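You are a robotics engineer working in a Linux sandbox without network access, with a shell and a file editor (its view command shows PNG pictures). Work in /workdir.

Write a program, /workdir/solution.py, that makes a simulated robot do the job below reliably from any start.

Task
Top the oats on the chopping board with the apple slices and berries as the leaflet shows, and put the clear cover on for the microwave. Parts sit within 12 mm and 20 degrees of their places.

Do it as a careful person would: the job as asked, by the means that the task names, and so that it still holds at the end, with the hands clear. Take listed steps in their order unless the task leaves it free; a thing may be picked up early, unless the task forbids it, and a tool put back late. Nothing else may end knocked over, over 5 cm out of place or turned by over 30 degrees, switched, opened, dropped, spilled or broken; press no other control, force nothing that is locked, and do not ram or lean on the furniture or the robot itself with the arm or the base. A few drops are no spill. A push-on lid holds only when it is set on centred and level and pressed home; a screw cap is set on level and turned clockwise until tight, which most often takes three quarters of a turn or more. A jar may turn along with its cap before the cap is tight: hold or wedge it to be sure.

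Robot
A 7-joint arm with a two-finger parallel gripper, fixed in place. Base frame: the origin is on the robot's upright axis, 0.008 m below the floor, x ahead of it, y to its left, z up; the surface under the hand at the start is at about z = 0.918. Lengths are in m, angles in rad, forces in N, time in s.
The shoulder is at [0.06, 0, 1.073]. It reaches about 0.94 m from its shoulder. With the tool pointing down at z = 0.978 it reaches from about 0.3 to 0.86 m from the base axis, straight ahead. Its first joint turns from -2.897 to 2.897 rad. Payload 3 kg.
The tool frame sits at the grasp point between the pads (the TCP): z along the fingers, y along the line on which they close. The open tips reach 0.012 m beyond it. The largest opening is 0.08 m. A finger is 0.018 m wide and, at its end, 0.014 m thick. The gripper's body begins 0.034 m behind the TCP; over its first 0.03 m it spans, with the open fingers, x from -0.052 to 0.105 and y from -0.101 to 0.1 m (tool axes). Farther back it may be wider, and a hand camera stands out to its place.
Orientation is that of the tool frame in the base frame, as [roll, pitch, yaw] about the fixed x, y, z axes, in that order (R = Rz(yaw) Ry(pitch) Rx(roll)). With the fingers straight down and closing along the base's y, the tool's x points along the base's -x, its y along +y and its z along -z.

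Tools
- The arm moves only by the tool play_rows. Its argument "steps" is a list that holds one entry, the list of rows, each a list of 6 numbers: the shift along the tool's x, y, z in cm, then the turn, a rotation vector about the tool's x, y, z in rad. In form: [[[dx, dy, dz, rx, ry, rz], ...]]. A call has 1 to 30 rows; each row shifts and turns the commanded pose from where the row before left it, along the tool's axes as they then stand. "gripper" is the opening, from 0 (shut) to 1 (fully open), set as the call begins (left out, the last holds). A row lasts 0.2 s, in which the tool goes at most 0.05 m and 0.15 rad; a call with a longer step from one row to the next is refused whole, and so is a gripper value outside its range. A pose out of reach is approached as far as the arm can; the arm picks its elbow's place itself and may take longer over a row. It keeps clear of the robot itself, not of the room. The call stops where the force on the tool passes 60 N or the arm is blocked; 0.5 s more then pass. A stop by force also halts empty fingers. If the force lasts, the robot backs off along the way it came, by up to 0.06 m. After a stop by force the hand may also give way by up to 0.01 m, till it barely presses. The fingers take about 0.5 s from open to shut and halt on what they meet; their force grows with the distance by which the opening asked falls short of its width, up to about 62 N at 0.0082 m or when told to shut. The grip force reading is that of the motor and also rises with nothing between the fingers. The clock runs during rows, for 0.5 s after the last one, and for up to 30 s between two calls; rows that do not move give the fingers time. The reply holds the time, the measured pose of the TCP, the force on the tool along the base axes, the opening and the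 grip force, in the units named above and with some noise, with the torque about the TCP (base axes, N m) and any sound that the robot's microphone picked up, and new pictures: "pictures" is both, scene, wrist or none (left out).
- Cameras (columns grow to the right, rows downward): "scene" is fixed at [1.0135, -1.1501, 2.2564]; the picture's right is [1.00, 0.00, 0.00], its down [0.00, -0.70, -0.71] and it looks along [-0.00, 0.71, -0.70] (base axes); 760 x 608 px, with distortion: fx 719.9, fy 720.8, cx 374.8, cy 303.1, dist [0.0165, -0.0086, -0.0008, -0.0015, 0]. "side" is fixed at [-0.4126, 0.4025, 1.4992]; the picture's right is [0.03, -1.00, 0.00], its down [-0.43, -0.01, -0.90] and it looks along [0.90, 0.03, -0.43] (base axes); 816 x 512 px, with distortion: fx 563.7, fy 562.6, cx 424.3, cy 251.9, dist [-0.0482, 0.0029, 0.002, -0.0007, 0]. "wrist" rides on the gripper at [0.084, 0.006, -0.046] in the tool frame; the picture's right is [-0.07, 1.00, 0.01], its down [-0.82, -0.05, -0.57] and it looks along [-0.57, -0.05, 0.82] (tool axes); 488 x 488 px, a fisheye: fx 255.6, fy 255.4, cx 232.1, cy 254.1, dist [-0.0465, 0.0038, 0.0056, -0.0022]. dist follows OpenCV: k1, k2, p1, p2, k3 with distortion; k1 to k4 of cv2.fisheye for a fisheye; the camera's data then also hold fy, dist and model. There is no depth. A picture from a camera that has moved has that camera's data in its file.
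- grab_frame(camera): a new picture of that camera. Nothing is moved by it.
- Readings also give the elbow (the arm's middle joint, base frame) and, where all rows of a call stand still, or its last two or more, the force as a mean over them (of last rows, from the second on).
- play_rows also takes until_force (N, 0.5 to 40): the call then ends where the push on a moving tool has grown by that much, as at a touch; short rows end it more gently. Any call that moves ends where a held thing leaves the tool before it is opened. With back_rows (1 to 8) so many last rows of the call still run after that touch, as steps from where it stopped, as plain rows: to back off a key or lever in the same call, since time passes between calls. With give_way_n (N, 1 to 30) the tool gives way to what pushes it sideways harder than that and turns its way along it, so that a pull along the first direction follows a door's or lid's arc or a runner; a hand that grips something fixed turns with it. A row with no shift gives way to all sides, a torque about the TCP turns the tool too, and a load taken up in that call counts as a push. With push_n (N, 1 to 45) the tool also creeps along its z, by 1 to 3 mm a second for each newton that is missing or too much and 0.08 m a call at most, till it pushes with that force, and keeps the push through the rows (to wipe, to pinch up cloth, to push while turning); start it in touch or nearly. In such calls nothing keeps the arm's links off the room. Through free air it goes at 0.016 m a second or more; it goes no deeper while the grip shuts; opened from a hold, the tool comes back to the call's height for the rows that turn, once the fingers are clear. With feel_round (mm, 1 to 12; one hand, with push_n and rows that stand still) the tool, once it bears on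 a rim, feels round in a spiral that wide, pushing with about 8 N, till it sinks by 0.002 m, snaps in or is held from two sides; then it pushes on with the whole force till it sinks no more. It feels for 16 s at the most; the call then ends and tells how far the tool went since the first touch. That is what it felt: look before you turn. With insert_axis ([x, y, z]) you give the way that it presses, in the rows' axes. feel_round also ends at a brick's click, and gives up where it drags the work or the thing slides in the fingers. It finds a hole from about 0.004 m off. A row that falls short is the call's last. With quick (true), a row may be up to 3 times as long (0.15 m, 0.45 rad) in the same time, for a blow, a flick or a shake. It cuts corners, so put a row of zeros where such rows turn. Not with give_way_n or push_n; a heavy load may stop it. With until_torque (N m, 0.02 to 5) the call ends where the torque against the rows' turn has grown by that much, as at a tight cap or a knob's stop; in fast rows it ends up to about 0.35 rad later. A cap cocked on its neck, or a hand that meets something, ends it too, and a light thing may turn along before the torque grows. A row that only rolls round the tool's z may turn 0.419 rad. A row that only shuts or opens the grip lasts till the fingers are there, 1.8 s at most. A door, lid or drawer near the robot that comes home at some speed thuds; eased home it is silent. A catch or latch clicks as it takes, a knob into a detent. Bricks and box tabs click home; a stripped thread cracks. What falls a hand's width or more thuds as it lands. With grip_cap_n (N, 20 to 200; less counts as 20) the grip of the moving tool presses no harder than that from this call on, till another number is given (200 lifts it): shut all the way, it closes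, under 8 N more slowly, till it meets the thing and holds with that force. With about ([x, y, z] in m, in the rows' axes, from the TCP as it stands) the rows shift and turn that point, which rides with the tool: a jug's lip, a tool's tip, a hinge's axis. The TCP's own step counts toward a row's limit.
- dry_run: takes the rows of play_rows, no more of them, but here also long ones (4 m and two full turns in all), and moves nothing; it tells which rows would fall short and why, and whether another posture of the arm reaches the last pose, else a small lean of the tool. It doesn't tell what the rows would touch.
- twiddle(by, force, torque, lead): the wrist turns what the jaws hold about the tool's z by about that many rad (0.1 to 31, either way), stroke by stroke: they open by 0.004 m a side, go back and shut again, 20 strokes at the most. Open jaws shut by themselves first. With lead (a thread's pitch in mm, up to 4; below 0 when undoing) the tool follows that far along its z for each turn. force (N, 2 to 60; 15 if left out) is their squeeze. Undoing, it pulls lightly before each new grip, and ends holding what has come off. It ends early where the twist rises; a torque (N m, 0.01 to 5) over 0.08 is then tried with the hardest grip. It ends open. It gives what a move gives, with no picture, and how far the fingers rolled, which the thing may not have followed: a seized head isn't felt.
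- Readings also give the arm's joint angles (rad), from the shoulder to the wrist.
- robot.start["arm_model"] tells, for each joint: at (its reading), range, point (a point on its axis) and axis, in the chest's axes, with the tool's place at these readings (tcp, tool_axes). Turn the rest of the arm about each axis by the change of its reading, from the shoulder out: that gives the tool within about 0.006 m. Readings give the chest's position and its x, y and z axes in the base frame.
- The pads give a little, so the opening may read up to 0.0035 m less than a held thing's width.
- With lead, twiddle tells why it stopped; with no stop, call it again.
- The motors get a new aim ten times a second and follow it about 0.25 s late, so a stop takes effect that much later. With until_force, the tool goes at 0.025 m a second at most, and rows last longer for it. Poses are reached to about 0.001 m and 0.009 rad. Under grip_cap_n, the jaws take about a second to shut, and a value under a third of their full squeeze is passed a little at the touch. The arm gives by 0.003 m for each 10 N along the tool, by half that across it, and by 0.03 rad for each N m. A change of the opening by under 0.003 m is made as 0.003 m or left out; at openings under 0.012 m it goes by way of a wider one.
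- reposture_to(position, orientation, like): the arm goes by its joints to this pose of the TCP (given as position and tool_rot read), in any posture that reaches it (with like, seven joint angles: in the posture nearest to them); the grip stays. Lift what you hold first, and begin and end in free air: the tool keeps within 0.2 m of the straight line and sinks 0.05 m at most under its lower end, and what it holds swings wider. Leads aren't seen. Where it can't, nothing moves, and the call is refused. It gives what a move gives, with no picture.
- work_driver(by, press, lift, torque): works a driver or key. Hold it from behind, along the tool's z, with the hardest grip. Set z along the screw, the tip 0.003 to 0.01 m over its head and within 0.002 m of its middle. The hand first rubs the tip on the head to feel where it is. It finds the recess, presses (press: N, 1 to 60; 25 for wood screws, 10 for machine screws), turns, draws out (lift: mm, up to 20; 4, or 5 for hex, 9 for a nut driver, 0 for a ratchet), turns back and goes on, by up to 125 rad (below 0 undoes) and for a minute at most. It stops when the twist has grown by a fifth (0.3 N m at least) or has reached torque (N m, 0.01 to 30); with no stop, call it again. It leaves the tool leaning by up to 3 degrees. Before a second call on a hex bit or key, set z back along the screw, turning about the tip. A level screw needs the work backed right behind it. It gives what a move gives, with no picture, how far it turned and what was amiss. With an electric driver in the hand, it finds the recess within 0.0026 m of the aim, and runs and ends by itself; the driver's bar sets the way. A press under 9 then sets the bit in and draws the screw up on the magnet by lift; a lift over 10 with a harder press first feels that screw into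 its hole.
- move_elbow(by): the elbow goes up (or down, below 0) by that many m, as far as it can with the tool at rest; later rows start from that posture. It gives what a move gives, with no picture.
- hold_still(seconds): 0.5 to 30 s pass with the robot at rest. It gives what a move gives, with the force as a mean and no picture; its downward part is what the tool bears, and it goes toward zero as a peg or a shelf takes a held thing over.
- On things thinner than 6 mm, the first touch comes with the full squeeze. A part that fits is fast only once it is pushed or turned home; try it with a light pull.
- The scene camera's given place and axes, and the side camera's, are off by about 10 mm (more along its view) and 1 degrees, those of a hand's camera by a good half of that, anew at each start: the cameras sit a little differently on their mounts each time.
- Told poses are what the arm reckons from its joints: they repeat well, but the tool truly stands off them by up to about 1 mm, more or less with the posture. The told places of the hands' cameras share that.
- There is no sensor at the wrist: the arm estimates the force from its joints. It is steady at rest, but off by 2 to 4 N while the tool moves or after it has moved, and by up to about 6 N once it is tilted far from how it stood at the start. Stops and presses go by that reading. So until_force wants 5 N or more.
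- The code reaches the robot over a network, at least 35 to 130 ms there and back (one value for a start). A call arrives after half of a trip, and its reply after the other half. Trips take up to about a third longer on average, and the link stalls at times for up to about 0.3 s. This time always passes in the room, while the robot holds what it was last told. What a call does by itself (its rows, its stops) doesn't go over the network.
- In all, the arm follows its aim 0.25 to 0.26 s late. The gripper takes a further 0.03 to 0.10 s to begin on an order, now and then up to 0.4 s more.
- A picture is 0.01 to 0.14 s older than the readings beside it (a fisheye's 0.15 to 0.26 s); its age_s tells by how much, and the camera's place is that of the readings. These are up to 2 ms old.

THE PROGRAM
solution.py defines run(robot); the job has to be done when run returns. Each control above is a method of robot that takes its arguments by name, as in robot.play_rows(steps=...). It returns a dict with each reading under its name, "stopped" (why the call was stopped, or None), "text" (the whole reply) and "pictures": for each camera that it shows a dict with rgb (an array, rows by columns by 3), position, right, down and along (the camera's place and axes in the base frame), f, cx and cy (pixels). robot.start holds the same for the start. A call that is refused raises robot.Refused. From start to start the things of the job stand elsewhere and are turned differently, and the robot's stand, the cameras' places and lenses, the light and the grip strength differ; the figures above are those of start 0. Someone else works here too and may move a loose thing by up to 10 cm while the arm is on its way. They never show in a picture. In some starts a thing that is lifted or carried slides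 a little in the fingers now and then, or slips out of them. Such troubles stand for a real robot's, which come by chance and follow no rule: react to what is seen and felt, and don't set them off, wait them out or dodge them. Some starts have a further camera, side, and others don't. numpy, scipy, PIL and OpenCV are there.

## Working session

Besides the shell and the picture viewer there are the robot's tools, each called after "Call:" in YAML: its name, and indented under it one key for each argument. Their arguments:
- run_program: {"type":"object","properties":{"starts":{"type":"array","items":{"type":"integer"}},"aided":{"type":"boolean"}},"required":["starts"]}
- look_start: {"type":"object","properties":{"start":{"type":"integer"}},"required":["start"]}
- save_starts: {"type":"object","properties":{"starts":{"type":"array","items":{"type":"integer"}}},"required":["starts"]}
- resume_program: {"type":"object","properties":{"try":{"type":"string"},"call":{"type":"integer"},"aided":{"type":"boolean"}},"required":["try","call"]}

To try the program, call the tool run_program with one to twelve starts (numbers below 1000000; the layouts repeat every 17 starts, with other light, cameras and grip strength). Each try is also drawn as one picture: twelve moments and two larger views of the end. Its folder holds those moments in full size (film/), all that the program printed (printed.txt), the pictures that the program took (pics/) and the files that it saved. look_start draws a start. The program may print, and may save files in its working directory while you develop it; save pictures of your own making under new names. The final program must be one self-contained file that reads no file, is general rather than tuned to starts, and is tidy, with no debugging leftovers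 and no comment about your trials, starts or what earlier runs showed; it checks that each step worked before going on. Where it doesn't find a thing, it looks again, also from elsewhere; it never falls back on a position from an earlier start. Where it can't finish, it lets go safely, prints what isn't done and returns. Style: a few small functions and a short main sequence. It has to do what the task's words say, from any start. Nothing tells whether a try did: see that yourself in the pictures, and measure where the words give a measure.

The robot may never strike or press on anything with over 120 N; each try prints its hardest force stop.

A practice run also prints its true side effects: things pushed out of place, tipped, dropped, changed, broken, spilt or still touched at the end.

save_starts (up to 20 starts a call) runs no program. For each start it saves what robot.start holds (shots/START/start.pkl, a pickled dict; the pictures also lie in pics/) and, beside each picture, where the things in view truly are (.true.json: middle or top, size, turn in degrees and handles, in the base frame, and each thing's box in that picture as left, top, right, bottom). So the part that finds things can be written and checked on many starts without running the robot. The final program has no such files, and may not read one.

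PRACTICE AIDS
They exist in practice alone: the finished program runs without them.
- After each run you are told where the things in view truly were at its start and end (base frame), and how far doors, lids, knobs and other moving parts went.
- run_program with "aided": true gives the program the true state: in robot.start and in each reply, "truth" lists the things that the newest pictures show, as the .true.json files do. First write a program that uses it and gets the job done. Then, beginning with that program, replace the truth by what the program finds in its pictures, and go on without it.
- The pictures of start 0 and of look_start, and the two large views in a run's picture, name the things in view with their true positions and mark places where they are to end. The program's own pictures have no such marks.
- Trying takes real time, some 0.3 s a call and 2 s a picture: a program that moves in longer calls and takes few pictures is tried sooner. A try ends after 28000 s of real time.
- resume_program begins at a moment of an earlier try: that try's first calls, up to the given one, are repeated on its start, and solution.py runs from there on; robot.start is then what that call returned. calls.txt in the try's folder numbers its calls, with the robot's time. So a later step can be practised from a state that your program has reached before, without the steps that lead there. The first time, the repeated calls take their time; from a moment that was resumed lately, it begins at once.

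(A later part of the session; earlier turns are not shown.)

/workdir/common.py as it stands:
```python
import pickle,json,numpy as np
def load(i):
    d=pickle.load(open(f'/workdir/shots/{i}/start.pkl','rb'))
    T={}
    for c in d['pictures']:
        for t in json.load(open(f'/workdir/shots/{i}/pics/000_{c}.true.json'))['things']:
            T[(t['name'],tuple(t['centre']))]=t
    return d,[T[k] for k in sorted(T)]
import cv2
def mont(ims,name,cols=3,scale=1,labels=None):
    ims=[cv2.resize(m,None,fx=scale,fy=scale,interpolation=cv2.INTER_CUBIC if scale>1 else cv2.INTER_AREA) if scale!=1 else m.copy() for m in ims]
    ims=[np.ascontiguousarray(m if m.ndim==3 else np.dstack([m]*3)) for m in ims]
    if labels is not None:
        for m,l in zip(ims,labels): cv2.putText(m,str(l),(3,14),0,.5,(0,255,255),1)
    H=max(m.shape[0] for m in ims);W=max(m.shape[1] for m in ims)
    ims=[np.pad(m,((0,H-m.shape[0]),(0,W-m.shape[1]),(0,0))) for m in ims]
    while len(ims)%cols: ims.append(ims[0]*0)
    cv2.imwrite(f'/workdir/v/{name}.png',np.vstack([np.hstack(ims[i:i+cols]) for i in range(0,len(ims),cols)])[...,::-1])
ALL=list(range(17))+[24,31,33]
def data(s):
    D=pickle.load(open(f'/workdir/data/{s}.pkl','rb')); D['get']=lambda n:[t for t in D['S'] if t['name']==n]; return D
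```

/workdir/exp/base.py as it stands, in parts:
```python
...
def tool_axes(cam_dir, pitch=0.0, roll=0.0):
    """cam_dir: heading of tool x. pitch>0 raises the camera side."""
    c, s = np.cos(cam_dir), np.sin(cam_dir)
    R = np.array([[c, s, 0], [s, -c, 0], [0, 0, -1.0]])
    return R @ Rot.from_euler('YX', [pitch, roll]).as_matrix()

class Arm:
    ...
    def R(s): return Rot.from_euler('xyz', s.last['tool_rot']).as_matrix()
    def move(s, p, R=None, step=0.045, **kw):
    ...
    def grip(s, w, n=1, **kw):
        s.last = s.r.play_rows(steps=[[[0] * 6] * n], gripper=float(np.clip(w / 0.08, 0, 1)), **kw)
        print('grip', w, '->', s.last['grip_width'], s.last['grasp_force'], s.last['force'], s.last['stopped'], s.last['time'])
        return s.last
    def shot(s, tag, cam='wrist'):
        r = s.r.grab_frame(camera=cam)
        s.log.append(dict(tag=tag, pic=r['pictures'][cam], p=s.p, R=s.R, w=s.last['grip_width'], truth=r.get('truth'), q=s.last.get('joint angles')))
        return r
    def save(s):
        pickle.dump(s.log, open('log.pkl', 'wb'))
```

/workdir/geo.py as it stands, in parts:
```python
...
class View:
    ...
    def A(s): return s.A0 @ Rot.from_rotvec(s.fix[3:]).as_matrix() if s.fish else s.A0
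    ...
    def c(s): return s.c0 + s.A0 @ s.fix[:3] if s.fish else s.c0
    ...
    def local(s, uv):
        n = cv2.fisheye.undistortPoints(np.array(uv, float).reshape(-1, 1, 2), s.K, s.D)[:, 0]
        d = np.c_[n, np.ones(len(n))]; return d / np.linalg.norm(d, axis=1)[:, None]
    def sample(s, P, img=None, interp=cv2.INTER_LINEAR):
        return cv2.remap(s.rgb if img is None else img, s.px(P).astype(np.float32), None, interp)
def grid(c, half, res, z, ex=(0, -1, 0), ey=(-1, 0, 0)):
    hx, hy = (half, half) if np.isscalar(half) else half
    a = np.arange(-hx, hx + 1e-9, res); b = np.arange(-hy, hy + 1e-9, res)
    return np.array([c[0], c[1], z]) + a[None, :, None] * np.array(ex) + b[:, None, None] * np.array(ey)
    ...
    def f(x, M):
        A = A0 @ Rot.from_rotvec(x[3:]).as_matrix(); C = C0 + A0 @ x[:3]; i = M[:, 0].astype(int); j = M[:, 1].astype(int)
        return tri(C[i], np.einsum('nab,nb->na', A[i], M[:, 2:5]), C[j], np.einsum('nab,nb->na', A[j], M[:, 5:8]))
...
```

View /workdir/v/a.png

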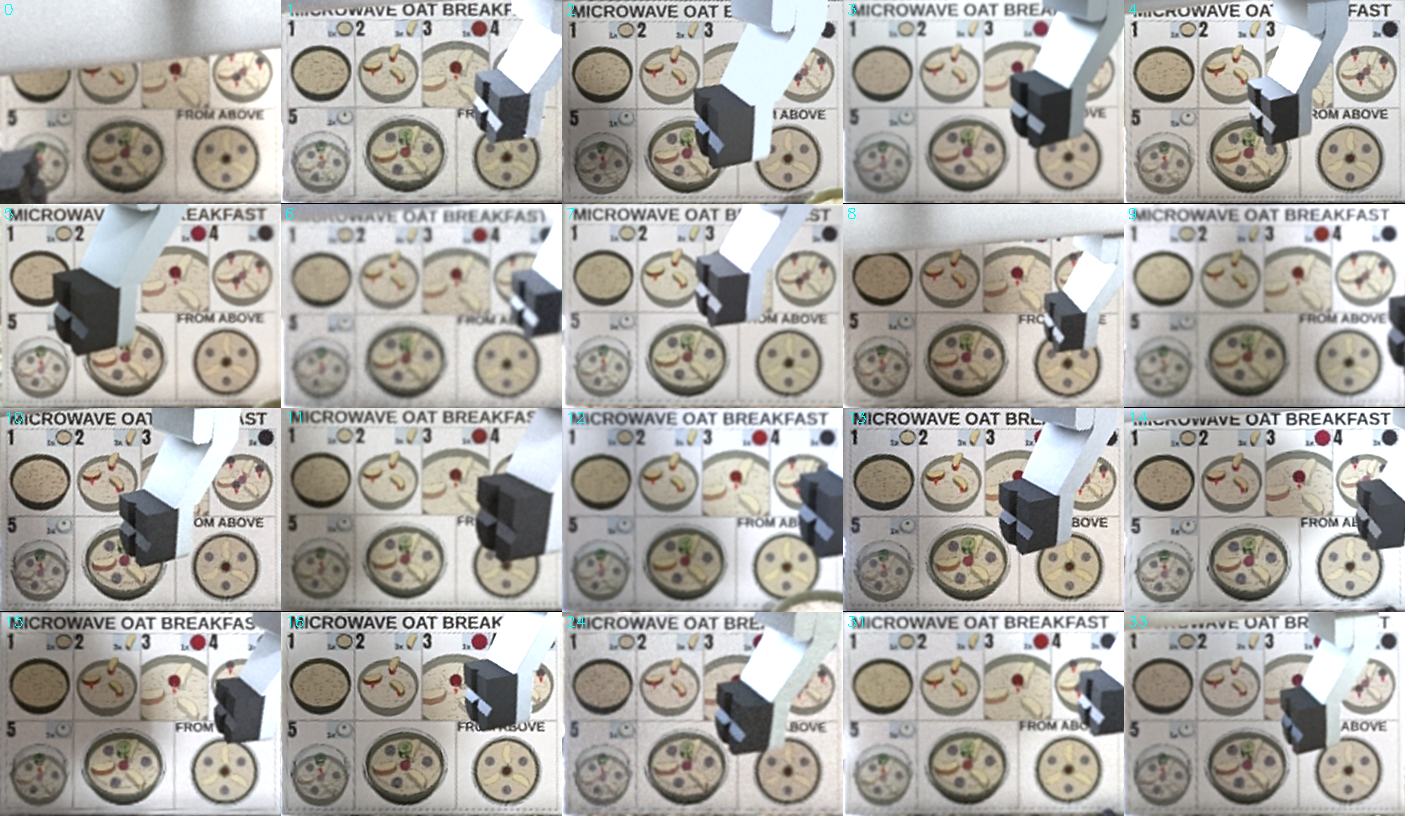

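```bash
cd /workdir; cat >> geo.py <<'E'
def views(D, idx):
    View.fix = D['fix']; V = []
    for i in idx:
        l = D['L'][i]; v = View(l['pic']); v.p = l['p']; v.R = l['R']; V.append(v)
    return V
def valid(v):
    uv = np.dstack(np.meshgrid(np.arange(488.), np.arange(488.)))
    d = v.local(uv).reshape(488, 488, 3); t = d @ v.A.T @ v.R; c = v.R.T @ (v.c - v.p)
    r = np.hypot(*(uv - v.K[:2, 2]).transpose(2, 0, 1))
    return (r < 236) & (-t[..., 0] * (0.016 - c[2]) < t[..., 2] * (c[0] - 0.012))
E
cat > t1.py <<'E'
from common import *; from geo import *
import warnings,time; warnings.simplefilter('ignore')
for s in ALL[:10]:
    D=data(s); v=views(D,[4])[0]; g=v.rgb.max(2); yy,xx=np.mgrid[:488,:488]; r=np.hypot(xx-v.K[0,2],yy-v.K[1,2]).astype(int)
    prof=np.bincount(r.ravel(),g.ravel())/np.maximum(np.bincount(r.ravel()),1); print(s,v.K[0,0],np.argmax(prof[200:]<25)+200,end='; ')
ims=[]
for s in (4,14,16,7):
    D=data(s); V=views(D,range(14)); B=D['get']('chopping board')[0]; d=np.radians(B['yaw']+90)
    u=np.array([np.cos(d),np.sin(d),0]);w=np.array([np.sin(d),-np.cos(d),0]); z0=B['foot_top_z'][0]
    t=time.time()
    for v in V:
        v.f=np.log(v.rgb.astype(np.float32)+8); v.f[~valid(v)]=np.nan
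    G=grid(np.array(B['centre'])+.05*w,(.5,.3),.002,z0,w,-u)
    S=np.array([v.sample(G,v.f) for v in V]); 
    for it in range(2):
        M=np.nanmedian(S,0); off=np.nanmedian((S-M)[:,::4,::4].reshape(len(V),-1,3),1); S-=off[:,None,None]
        for v,o in zip(V,off): v.f-=o
        if it==0 and s==4: print(off.round(2).tolist())
    zs=np.arange(0,.1,.004); C=[];Ms=[]
    for z in zs:
        S=np.array([v.sample(G+[0,0,z],v.f) for v in V]); n=np.isfinite(S[...,:1]).sum(0,keepdims=True)
        M=np.take_along_axis(np.sort(S,0),np.maximum(n-1,0)//2,0)[0]
        e=np.minimum(np.abs(S-M).mean(-1),.3); e=(np.nansum(e,0)+.6)/(n[0,...,0]+1)
        C.append(cv2.GaussianBlur(e.astype(np.float32),(0,0),2)); Ms.append(M)
    k=np.argmin(C,0); M=np.take_along_axis(np.array(Ms),k[None,...,None],0)[0]
    print(time.time()-t)
    ims+=[np.clip(np.exp(M)-8,0,255).astype(np.uint8),cv2.applyColorMap((k*10).astype(np.uint8),cv2.COLORMAP_JET)[...,::-1]]
mont(ims,'a',2,1.2)
E
python3 t1.py
```

```text
0 255.6 274; 1 245.6 257; 2 226.1 252; 3 245.1 262; 4 234.8 249; 5 243.7 276; 6 243.2 250; 7 259.3 274; 8 247.6 264; 9 246.7 273; [[0.0, 0.0, 0.0], [0.05999999865889549, 0.07000000029802322, 0.09000000357627869], [0.07000000029802322, 0.09000000357627869, 0.09000000357627869], [0.0, 0.0, 0.0], [0.009999999776482582, 0.029999999329447746, 0.029999999329447746], [0.03999999910593033, 0.05000000074505806, 0.05000000074505806], [0.0, 0.0, 0.0], [0.05000000074505806, 0.05999999865889549, 0.07000000029802322], [-0.029999999329447746, -0.03999999910593033, -0.03999999910593033], [-0.03999999910593033, -0.07000000029802322, -0.07999999821186066], [-0.14000000059604645, -0.20000000298023224, -0.20999999344348907], [-0.27000001072883606, -0.30000001192092896, -0.3400000035762787], [-0.36000001430511475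, -0.36000001430511475, -0.47999998927116394], [-0.009999999776482582, -0.029999999329447746, -0.03999999910593033]]
5.316977262496948
5.235874891281128
5.124059200286865
5.424130201339722
```

View /workdir/v/a.png

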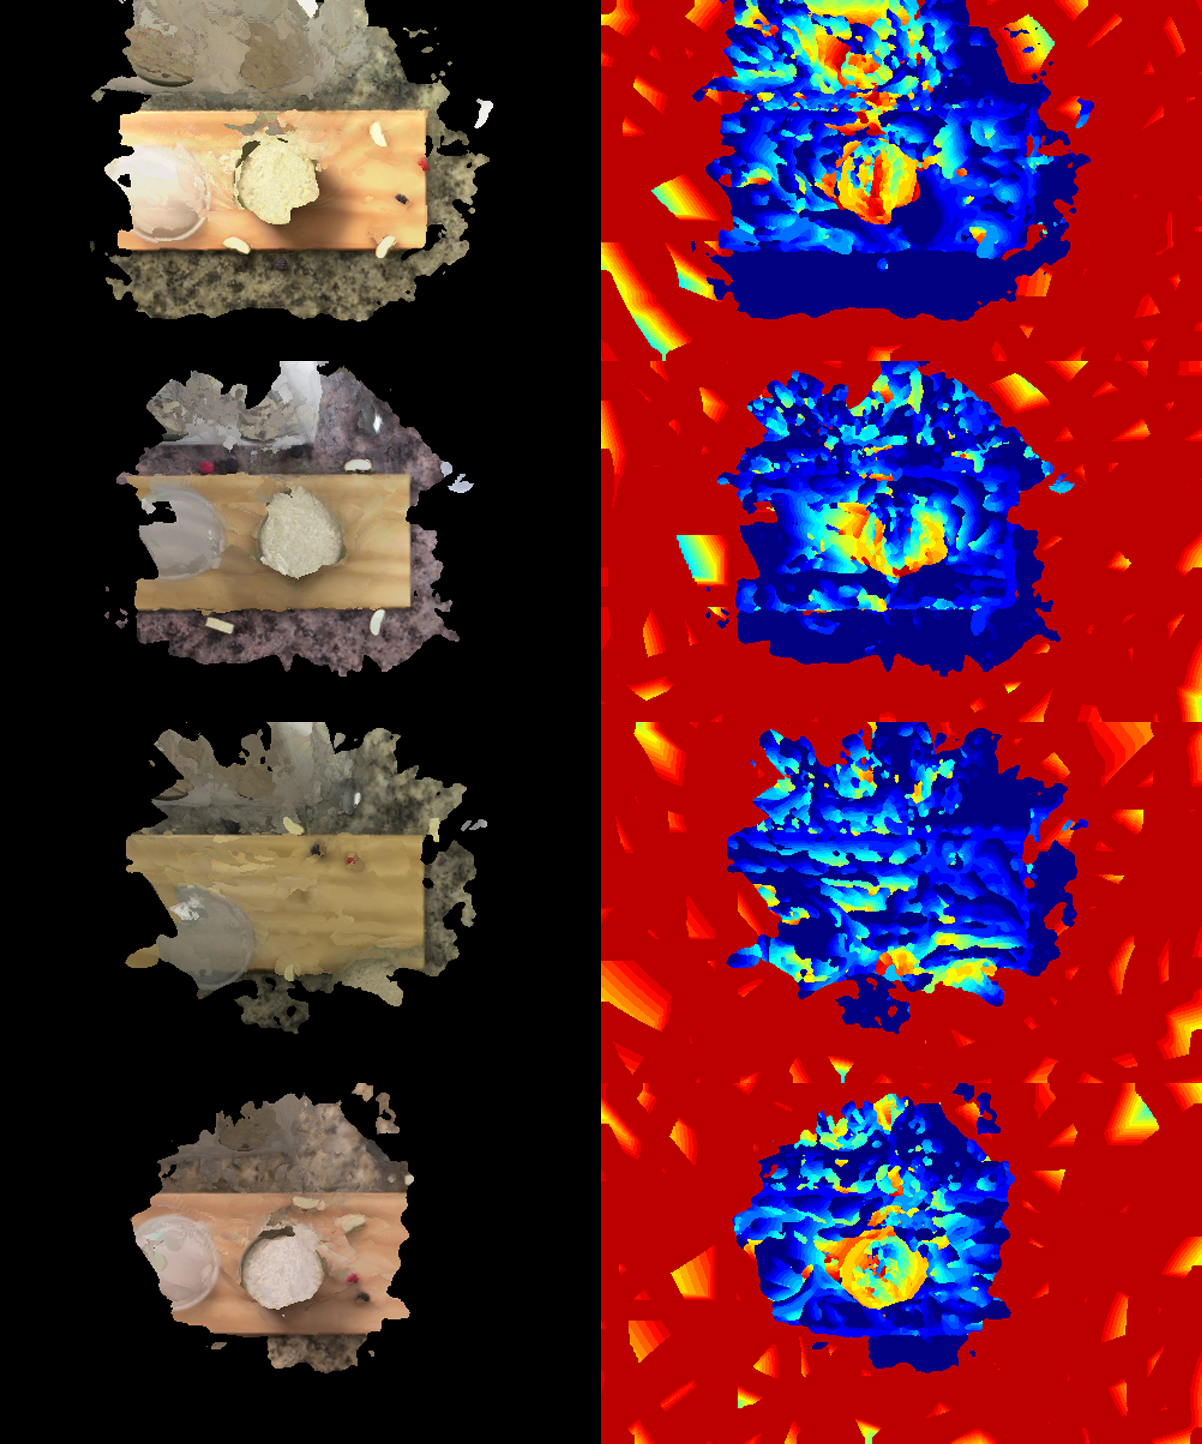

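```bash
cd /workdir; cat > t1.py <<'E'
from common import *; from geo import *
import warnings,time; warnings.simplefilter('ignore')
ims=[]
blur=lambda m,s: cv2.GaussianBlur(m,(0,0),s)
for s in (6,14,7):
    D=data(s); V=views(D,range(14)); B=D['get']('chopping board')[0]; d=np.radians(B['yaw']+90)
    u=np.array([np.cos(d),np.sin(d),0]);w=np.array([np.sin(d),-np.cos(d),0]); z0=B['foot_top_z'][0]
    t=time.time()
    for v in V:
        v.f=np.log(v.rgb.astype(np.float32)+8); v.ok=valid(v).astype(np.float32); v.g=np.dstack([v.f.mean(2),v.ok]); v.f[v.ok==0]=np.nan
    G=grid(np.array(B['centre'])+.05*w,(.5,.3),.0016,z0,w,-u)
    M=np.nanmedian([v.sample(G+[0,0,.015],v.f) for v in V],0)
    zs=np.arange(0,.09,.003); C=[]
    for z in zs:
        s1=s2=n=0
        for v in V:
            g,ok=cv2.split(v.sample(G+[0,0,z],v.g)); ok=(blur(ok,3)>.999).astype(np.float32)
            g=blur(g,.6)-blur(g,2); g=ok*g/np.sqrt(blur(g*g,2.5)+1e-4); s1=s1+g; s2=s2+g*g; n=n+ok
        C.append(blur((s1*s1-s2)/(n*(n-1)+4),2))
    C=np.array(C);k=np.argmax(C,0); top=C.max(0)
    print(time.time()-t)
    H=cv2.applyColorMap((k*8).astype(np.uint8),cv2.COLORMAP_JET)[...,::-1].copy(); H[top<.3]=0
    ims+=[np.clip(np.exp(M)-8,0,255).astype(np.uint8),H,(np.clip(C[0],0,1)*255).astype(np.uint8)]
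mont(ims,'a',3,.85)
E
python3 t1.py
```

```text
6.9726722240448
7.1286940574646
7.505163669586182
```

View /workdir/v/a.png

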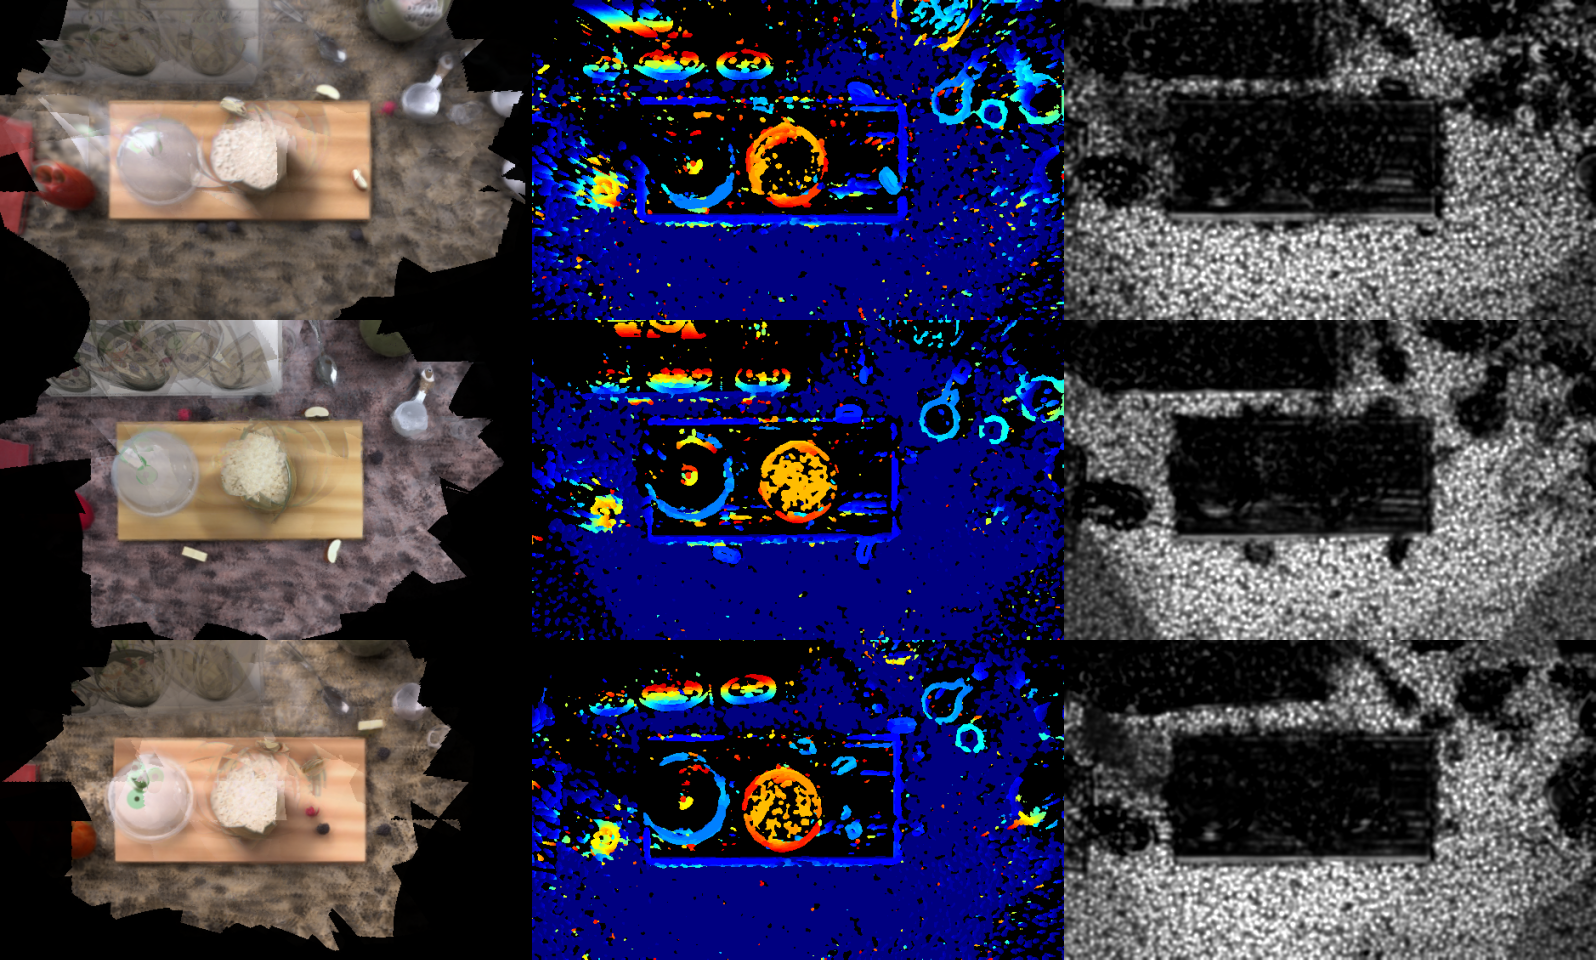

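```bash
cd /workdir; cat > t2.py <<'E'
from common import *; from geo import *
A=[];Bs=[];la=[];lb=[]
for s in ALL:
    D=data(s); z0=D['get']('chopping board')[0]['foot_top_z'][0]
    for i in range(14,len(D['L']),3):
        n,c=D['L'][i]['tag']; V=views(D,range(i,i+3))
        if n=='blackberry' and c[2]<z0+.017:
            for v in V[:2]: A.append((255*(v.sample(grid(c,.028,.0005,c[2]),None,cv2.INTER_CUBIC)/255.)**.65).astype(np.uint8)); la.append(s)
        if n=='apple slice':
            Bs.append(V[0].sample(grid(c,.034,.0006,c[2]),None,cv2.INTER_CUBIC)); lb.append(s)
mont(A,'a',12,1,la); mont(Bs,'b',12,1,lb)
E
python3 t2.py
```

```text
(no output)
```

View /workdir/v/a.png

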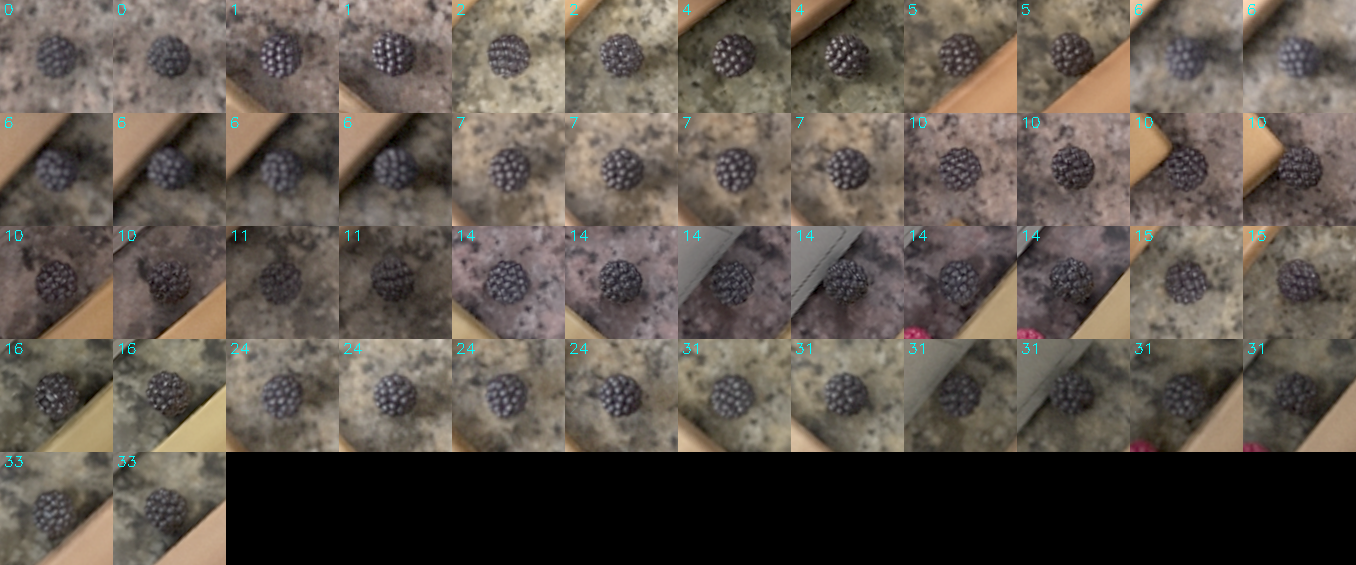

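View /workdir/v/b.png

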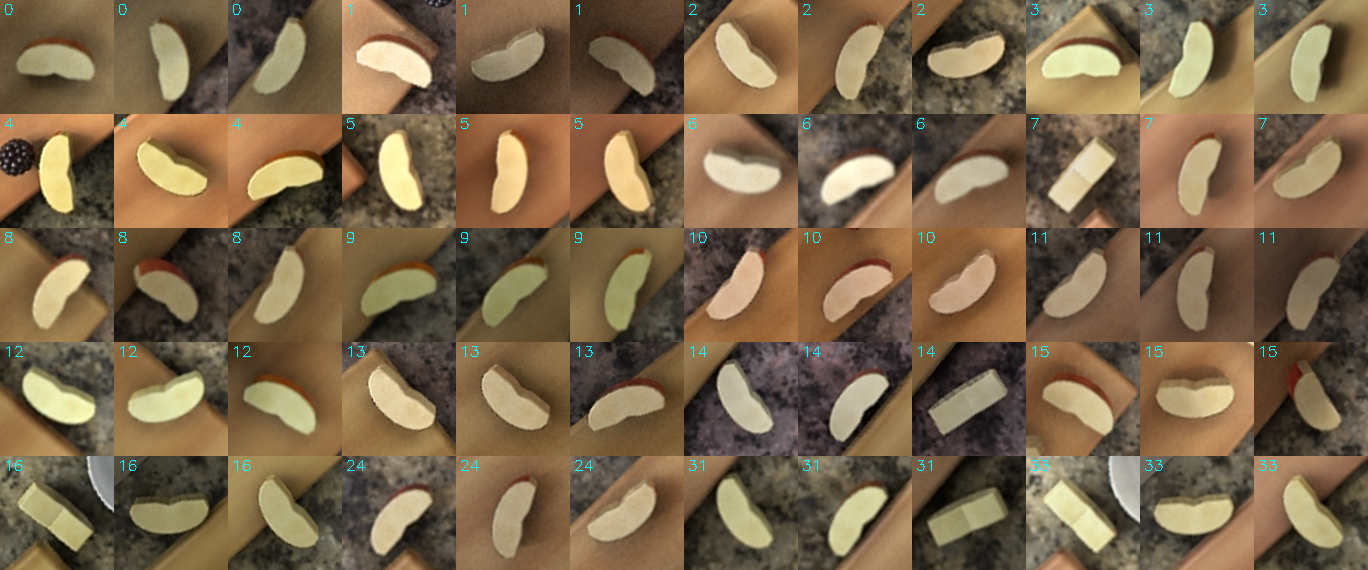

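```bash
cd /workdir
cat > exp/e4.py <<'E'

def run(robot):
    a = Arm(robot)
    T = robot.start['truth']
    get = lambda n, T=T: [t for t in T if t['name'] == n]
    zb = get('microwave cover')[0]['foot_top_z'][0]; hi = zb + 0.13
    at = lambda c, z: np.array([c[0], c[1], z]); dirn = lambda h: np.array([np.cos(h), np.sin(h), 0])
    w = robot.start['pictures']['wrist']; off = a.R.T @ (w['position'] - a.p)
    B = get('oat bowl')[0]; rad = np.radians
    if B['tilt'] > 5:
        z0 = 0.906; spot = [0.56, 0.0]
        a.move(at(spot, hi), tool_axes(rad(-45)), gripper=0.3)
        for p, r, g in ((0, 0, .012), (45, 0, .016), (55, 0, .02), (65, 0, .03), (75, 0, .045), (-20, 0, .016), (-30, 0, .028), (-45, 0, .052), (0, 25, .02), (0, 35, .032), (0, -35, .032)):
            R = tool_axes(rad(30 if p > 0 else 150 if p < 0 else 120), rad(p), rad(r))
            a.move(at(spot, z0 + g + 0.08), R); a.move(at(spot, z0 + g + 0.014), R, step=0.02)
            x = a.move(at(spot, z0 + g - 0.02), R, step=0.0015, until_force=5)
            print('touch', p, r, round(a.p[2] - z0, 4), x['force'], x['wrist_torque'], bool(x['stopped']))
            a.move(at(spot, z0 + 0.14))
    else:
        for t in get('blackberry')[:3] + get('raspberry'):
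            c = np.array(t['centre'])
            if abs(c[0] - 0.544) < 0.005: continue
            h = rad(260); R = tool_axes(h, -0.1)
            a.move(at(c, hi), R, gripper=1); a.move(at(c - 0.055 * dirn(h), zb + 0.022), R, step=0.02); a.grip(0.08, 1); a.shot(('macro', t['name'], t['tilt'], t['yaw'])); a.move(at(c, hi))
    widths = [0.0205, 0.0195, 0.019] if B['tilt'] > 5 else [0.0185, 0.0175, 0.0175]
    fruit = [t for t in get('blackberry') if abs(t['centre'][0] - 0.544) > 0.005 and t['centre'][1] < 0.55] + get('raspberry')
    for t, wd in zip(fruit, widths):
        c = np.array(t['centre']); R = tool_axes(rad(320 if B['tilt'] > 5 else 225)); print(t['name'], t['centre'])
        a.move(at(c, hi), R, gripper=0.45); a.move(at(c, c[2] + 0.03), R); a.move(at(c, c[2] + 0.004), R, step=0.01)
        a.grip(0.026, 1); a.grip(wd, 1); a.move(at(c, hi)); a.shot('held'); a.move(at(c + [0, -0.1, 0], hi)); a.move(at(c, hi)); a.move(at(c, c[2] + 0.0045), R, step=0.02)
        print('  after carry', a.last['grip_width'], a.last['grasp_force'])
        a.grip(0.03, 1); a.move(at(c, hi))
    if B['tilt'] > 5:
        u = dirn(rad(42)); tl = rad(B['tilt']); n = np.array([0, 0, np.cos(tl)]) - u * np.sin(tl); e = -u * np.cos(tl) - [0, 0, np.sin(tl)]
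        g = np.array(B['centre']) + n * 0.035 + e * 0.072
        R0 = tool_axes(rad(312)); R = Rot.from_rotvec(np.cross([0, 0, 1], n) / np.sin(tl) * tl).as_matrix() @ R0
        a.move(at(g, hi), R, gripper=0.3); a.move(g + n * 0.03); a.move(g, step=0.005, until_force=6); a.shot('rim'); a.grip(0, 1); a.shot('rim')
        x = a.move(at(g, zb + 0.0705), R0, step=0.004); print(x['force'], x['wrist_torque'], x['grip_width'], get('oat bowl', a.shot('rim')['truth']))
        x = a.move(at(g, zb + 0.085), R0, step=0.004); print(x['force'], x['wrist_torque'], x['grip_width'], get('oat bowl', a.shot('rim')['truth']))
        x = a.move(at(g + 0.1 * u, zb + 0.085), R0, step=0.008); print(x['force'], x['wrist_torque'], x['grip_width'], get('oat bowl', a.shot('rim')['truth']))
        x = a.move(at(g + 0.1 * u, zb + 0.069), R0, step=0.003); print(x['force'], x['wrist_torque'], x['grip_width'])
        a.grip(0.02, 1); a.move(at(a.p, hi)); print(get('oat bowl', a.shot('rim')['truth']))
    a.save()
E
cat exp/base.py exp/e4.py > solution.py
```

```text
(no output)
```

Call:
run_program:
  starts: [16,4]
  aided: true

```text
start 16: the program crashed; ended at 49 s after 24 calls; force stops 0; side effects: none; picture: runs/008_start16/film.png
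truly, at the start (base frame, m): oat bowl middle [0.476, 0.229, 0.946], turned -153.0 degrees; apple slice middle [0.417, 0.363, 0.928], turned 38.0 degrees; blackberry middle [0.596, 0.458, 0.932], turned -81.0 degrees; apple slice middle [0.597, 0.52, 0.914], turned 94.0 degrees; blackberry middle [0.526, 0.44, 0.932], turned 28.0 degrees; apple slice middle [0.751, 0.334, 0.915], turned -130.0 degrees; blackberry middle [0.532, 0.592, 0.917], turned 122.0 degrees; raspberry middle [0.62, 0.401, 0.931], turned -82.0 degrees; microwave cover middle [0.358, 0.496, 0.953], turned -83.0 degrees
truly, at the end (base frame, m): oat bowl middle [0.476, 0.229, 0.946], turned -153.0 degrees; apple slice middle [0.417, 0.363, 0.928], turned 38.0 degrees; blackberry middle [0.596, 0.458, 0.932], turned -81.0 degrees; apple slice middle [0.597, 0.52, 0.914], turned 94.0 degrees; blackberry middle [0.526, 0.44, 0.932], turned 28.0 degrees; apple slice middle [0.751, 0.334, 0.915], turned -130.0 degrees; blackberry middle [0.532, 0.592, 0.917], turned 122.0 degrees; raspberry middle [0.62, 0.401, 0.931], turned -82.0 degrees; microwave cover middle [0.358, 0.496, 0.953], turned -83.0 degrees; blue-rimmed ramekin middle [0.822, 0.032, 0.937], turned -101.0 degrees; small plastic cup middle [0.819, 0.208, 0.924], turned -136.0 degrees; quarter-cup measure middle [0.828, 0.286, 0.917], turned 6.0 degrees; half-cup measure middle [0.924, 0.155, 0.922], turned 129.0 degrees
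stopped stopped in row 11: the force on the tool changed by as much as was asked; the commanded pose now lies on the row's line, as far along as the tool got
touch 0 0 0.012 [0.4, -1.8, 0.8] [0.12, 0.12, 0.07] True
stopped stopped in row 13: the force on the tool changed by as much as was asked; the commanded pose now lies on the row's line, as far along as the tool got
touch 45 0 0.0149 [1.3, -2.2, 4.1] [-0.09, 0.46, 0.24] True
stopped stopped in row 14: the force on the tool changed by as much as was asked; the commanded pose now lies on the row's line, as far along as the tool got
touch 55 0 0.0164 [1.8, -0.2, 4.4] [-0.21, 0.56, 0.07] True
touch 65 0 0.0479 [3.8, -0.7, 3.2] [-0.01, 0.61, 0.38] False
Traceback (most recent call last):
  File "solution.py", line 64, in run
    x = a.move(at(spot, z0 + g - 0.02), R, step=0.0015, until_force=5)
  File "solution.py", line 34, in move
    s.last = s.r.play_rows(steps=[[[float(v) for v in r] for r in rows]], **kw)
             ~~~~~~~~~~~~~^^^^^^^^^^^^^^^^^^^^^^^^^^^^^^^^^^^^^^^^^^^^^^^^^^^^^
Refused: row 1 steps farther than a row can; nothing moved

start 4: the program ran to its end; ended at 62 s after 51 calls; force stops 1, the hardest at 60 N; side effects: none; picture: runs/008_start4/film.png
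truly, at the start (base frame, m): oat bowl middle [0.511, 0.396, 0.967], turned -34.0 degrees; apple slice middle [0.535, 0.188, 0.942], turned 4.0 degrees; blackberry middle [0.614, 0.213, 0.945], turned -84.0 degrees; apple slice middle [0.387, 0.383, 0.942], turned -73.0 degrees; blackberry middle [0.406, 0.303, 0.931], turned -177.0 degrees; apple slice middle [0.673, 0.309, 0.942], turned 59.0 degrees; blackberry middle [0.544, 0.211, 0.945], turned 16.0 degrees; raspberry middle [0.679, 0.22, 0.944], turned 78.0 degrees; microwave cover middle [0.375, 0.53, 0.967], turned -155.0 degrees; apple middle [0.243, 0.622, 0.953], turned -142.0 degrees
truly, at the end (base frame, m): oat bowl middle [0.513, 0.4, 0.967], turned -35.0 degrees; apple slice middle [0.535, 0.188, 0.942], turned 4.0 degrees; blackberry middle [0.604, 0.264, 0.945], turned -87.0 degrees; apple slice middle [0.387, 0.383, 0.942], turned -73.0 degrees; blackberry middle [0.404, 0.305, 0.931], turned -179.0 degrees; apple slice middle [0.673, 0.309, 0.942], turned 59.0 degrees; blackberry middle [0.544, 0.212, 0.945], turned 16.0 degrees; raspberry middle [0.678, 0.22, 0.944], turned 81.0 degrees; microwave cover middle [0.375, 0.53, 0.967], turned -155.0 degrees; quarter-cup measure middle [0.842, 0.208, 0.931], turned 2.0 degrees; small plastic cup middle [0.832, 0.124, 0.938], turned -115.0 degrees; spoon middle [0.823, 0.401, 0.928], turned -107.0 degrees; blue-rimmed ramekin middle [0.777, -0.012, 0.951], turned -122.0 degrees; chopping board middle [0.505, 0.404, 0.927], turned -52.0 degrees; half-cup measure middle [0.922, 0.114, 0.936], turned 75.0 degrees; breakfast bowl middle [0.947, 0.32, 0.954], turned -127.0 degrees
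grip 0.08 -> 0.08 0.1 [-0.2, -0.2, 0.1] None 7.5
stopped stopped in row 7: the force on the tool passed its limit at 60 N (the readings are from after the stop); the commanded pose is now the measured one
grip 0.08 -> 0.08 0.1 [-0.4, 0.6, 0.7] None 13.0
grip 0.08 -> 0.08 0.1 [-0.6, 0.0, 0.0] None 18.6
blackberry [0.614, 0.213, 0.945]
grip 0.026 -> 0.0264 0.1 [-0.8, -0.7, 0.1] None 24.7
grip 0.0185 -> 0.0184 0.1 [-1.1, -0.6, 0.2] None 25.6
  after carry 0.0184 0.0
grip 0.03 -> 0.0304 0.1 [-0.4, -1.3, 0.2] None 31.9
blackberry [0.406, 0.303, 0.931]
grip 0.026 -> 0.0264 0.1 [-0.3, 0.3, 0.7] None 38.0
grip 0.0175 -> 0.0191 5.7 [-0.5, 0.0, 0.5] None 38.9
  after carry 0.019 5.0
grip 0.03 -> 0.03 0.1 [-0.7, -1.1, 0.6] None 47.7
raspberry [0.679, 0.22, 0.944]
grip 0.026 -> 0.026 0.1 [-0.6, 0.7, 1.0] None 53.9
grip 0.0175 -> 0.0176 8.7 [-0.5, 0.8, 1.1] None 54.7
stopped stopped in row 1: the held thing left the tool; the commanded pose is now the measured one
  after carry 0.0178 2.0
grip 0.03 -> 0.03 0.1 [-0.4, 0.6, -0.4] None 60.4
```

```bash
cd /workdir; cat runs/008_start16/printed.txt runs/008_start4/printed.txt | grep -v -E "^stopped stopped in row .*the force|^grip 0.0(26|3|8) " | sed "s/'size.*'yaw'/yaw/; s/'foot_top.*//" | cut -c1-200; python3 -c "
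from common import *
L=pickle.load(open('runs/008_start4/log.pkl','rb')); M=pickle.load(open('runs/008_start16/log.pkl','rb'))
g=lambda m:(255*(m/255.)**.7).astype(np.uint8)
mont([g(l['pic']['rgb'][110:390,100:380]) for l in L[:3]]+[l['pic']['rgb'][150:430,100:380] for l in (L[4],M[4],M[7])],'a',3,1.4,[l['tag'] for l in L[:3]]+['held','rim','rim'])
"
```

```text
touch 0 0 0.012 [0.4, -1.8, 0.8] [0.12, 0.12, 0.07] True
touch 45 0 0.0149 [1.3, -2.2, 4.1] [-0.09, 0.46, 0.24] True
touch 55 0 0.0164 [1.8, -0.2, 4.4] [-0.21, 0.56, 0.07] True
touch 65 0 0.0479 [3.8, -0.7, 3.2] [-0.01, 0.61, 0.38] False
Traceback (most recent call last):
  File "solution.py", line 64, in run
    x = a.move(at(spot, z0 + g - 0.02), R, step=0.0015, until_force=5)
  File "solution.py", line 34, in move
    s.last = s.r.play_rows(steps=[[[float(v) for v in r] for r in rows]], **kw)
             ~~~~~~~~~~~~~^^^^^^^^^^^^^^^^^^^^^^^^^^^^^^^^^^^^^^^^^^^^^^^^^^^^^
Refused: row 1 steps farther than a row can; nothing moved
blackberry [0.614, 0.213, 0.945]
grip 0.0185 -> 0.0184 0.1 [-1.1, -0.6, 0.2] None 25.6
  after carry 0.0184 0.0
blackberry [0.406, 0.303, 0.931]
grip 0.0175 -> 0.0191 5.7 [-0.5, 0.0, 0.5] None 38.9
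  after carry 0.019 5.0
raspberry [0.679, 0.22, 0.944]
grip 0.0175 -> 0.0176 8.7 [-0.5, 0.8, 1.1] None 54.7
stopped stopped in row 1: the held thing left the tool; the commanded pose is now the measured one
  after carry 0.0178 2.0Traceback (most recent call last):
  File "<string>", line 3, in <module>
    L=pickle.load(open('runs/008_start4/log.pkl','rb')); M=pickle.load(open('runs/008_start16/log.pkl','rb'))
                                                                       ~~~~^^^^^^^^^^^^^^^^^^^^^^^^^^^^^^^^^
FileNotFoundError: [Errno 2] No such file or directory: 'runs/008_start16/log.pkl'
```

View /workdir/v/a.png

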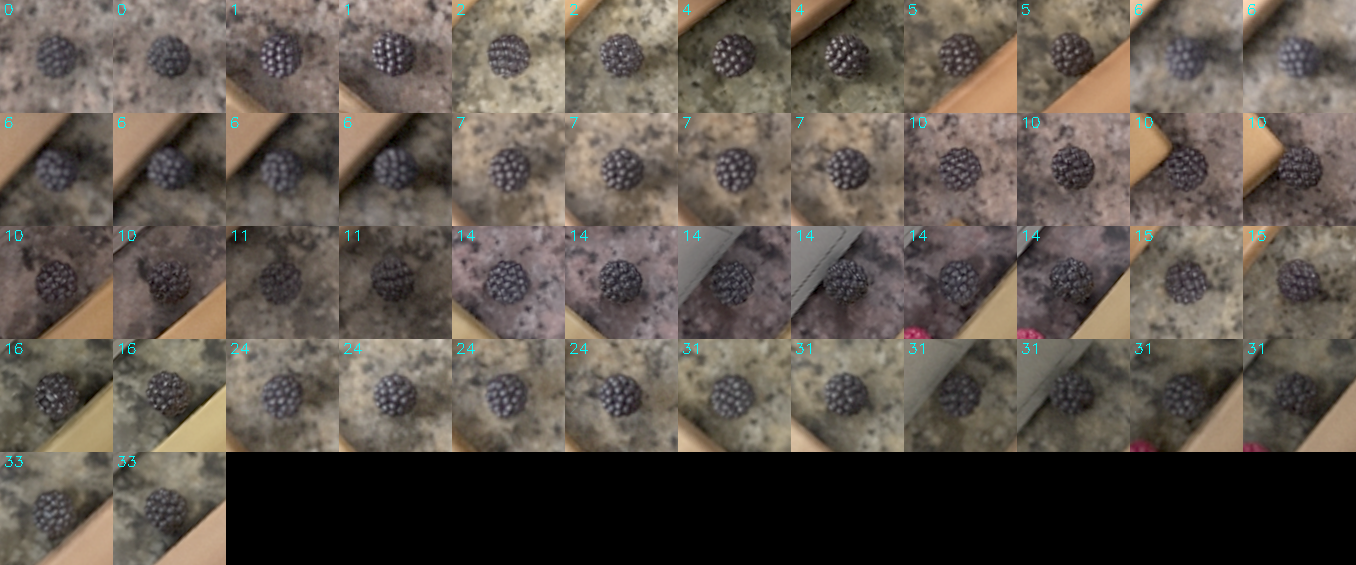

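```bash
cd /workdir; rm v/*.png; python3 -c "
from common import *
L=pickle.load(open('runs/008_start4/log.pkl','rb'))
g=lambda m:(255*(m/255.)**.7).astype(np.uint8)
for l in L: print(l['tag'],l['p'].round(3),[t['centre'] for t in l['truth'] if t['name']=='blackberry'])
mont([g(l['pic']['rgb'][110:390,100:380]) for l in L[:6]],'a',3,1.5,[l['tag'] for l in L[:6]])
"
python3 - <<'E'
s=open('/workdir/exp/e4.py').read()
s=s.replace("((0, 0, .012), (45, 0, .016), (55, 0, .02), (65, 0, .03), (75, 0, .045), (-20","((-20")
open('/workdir/exp/e4.py','w').write(s)
E
cat exp/base.py exp/e4.py > solution.py
```

```text
('macro', 'blackberry', 0, -84.0) [0.623 0.266 0.955] [[0.604, 0.264, 0.945], [0.406, 0.303, 0.931], [0.544, 0.211, 0.945]]
('macro', 'blackberry', 90, -177.0) [0.412 0.34  0.993] [[0.604, 0.264, 0.945], [0.406, 0.303, 0.931], [0.544, 0.212, 0.945]]
('macro', 'raspberry', 0, 78.0) [0.688 0.273 0.955] [[0.604, 0.264, 0.945], [0.406, 0.303, 0.931], [0.544, 0.212, 0.945]]
held [0.614 0.213 1.065] [[0.604, 0.264, 0.945], [0.406, 0.303, 0.931], [0.544, 0.212, 0.945]]
held [0.406 0.303 1.065] [[0.604, 0.264, 0.945], [0.406, 0.302, 1.061], [0.544, 0.212, 0.945]]
held [0.679 0.22  0.978] [[0.604, 0.264, 0.945], [0.404, 0.305, 0.931], [0.544, 0.212, 0.945]]
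```

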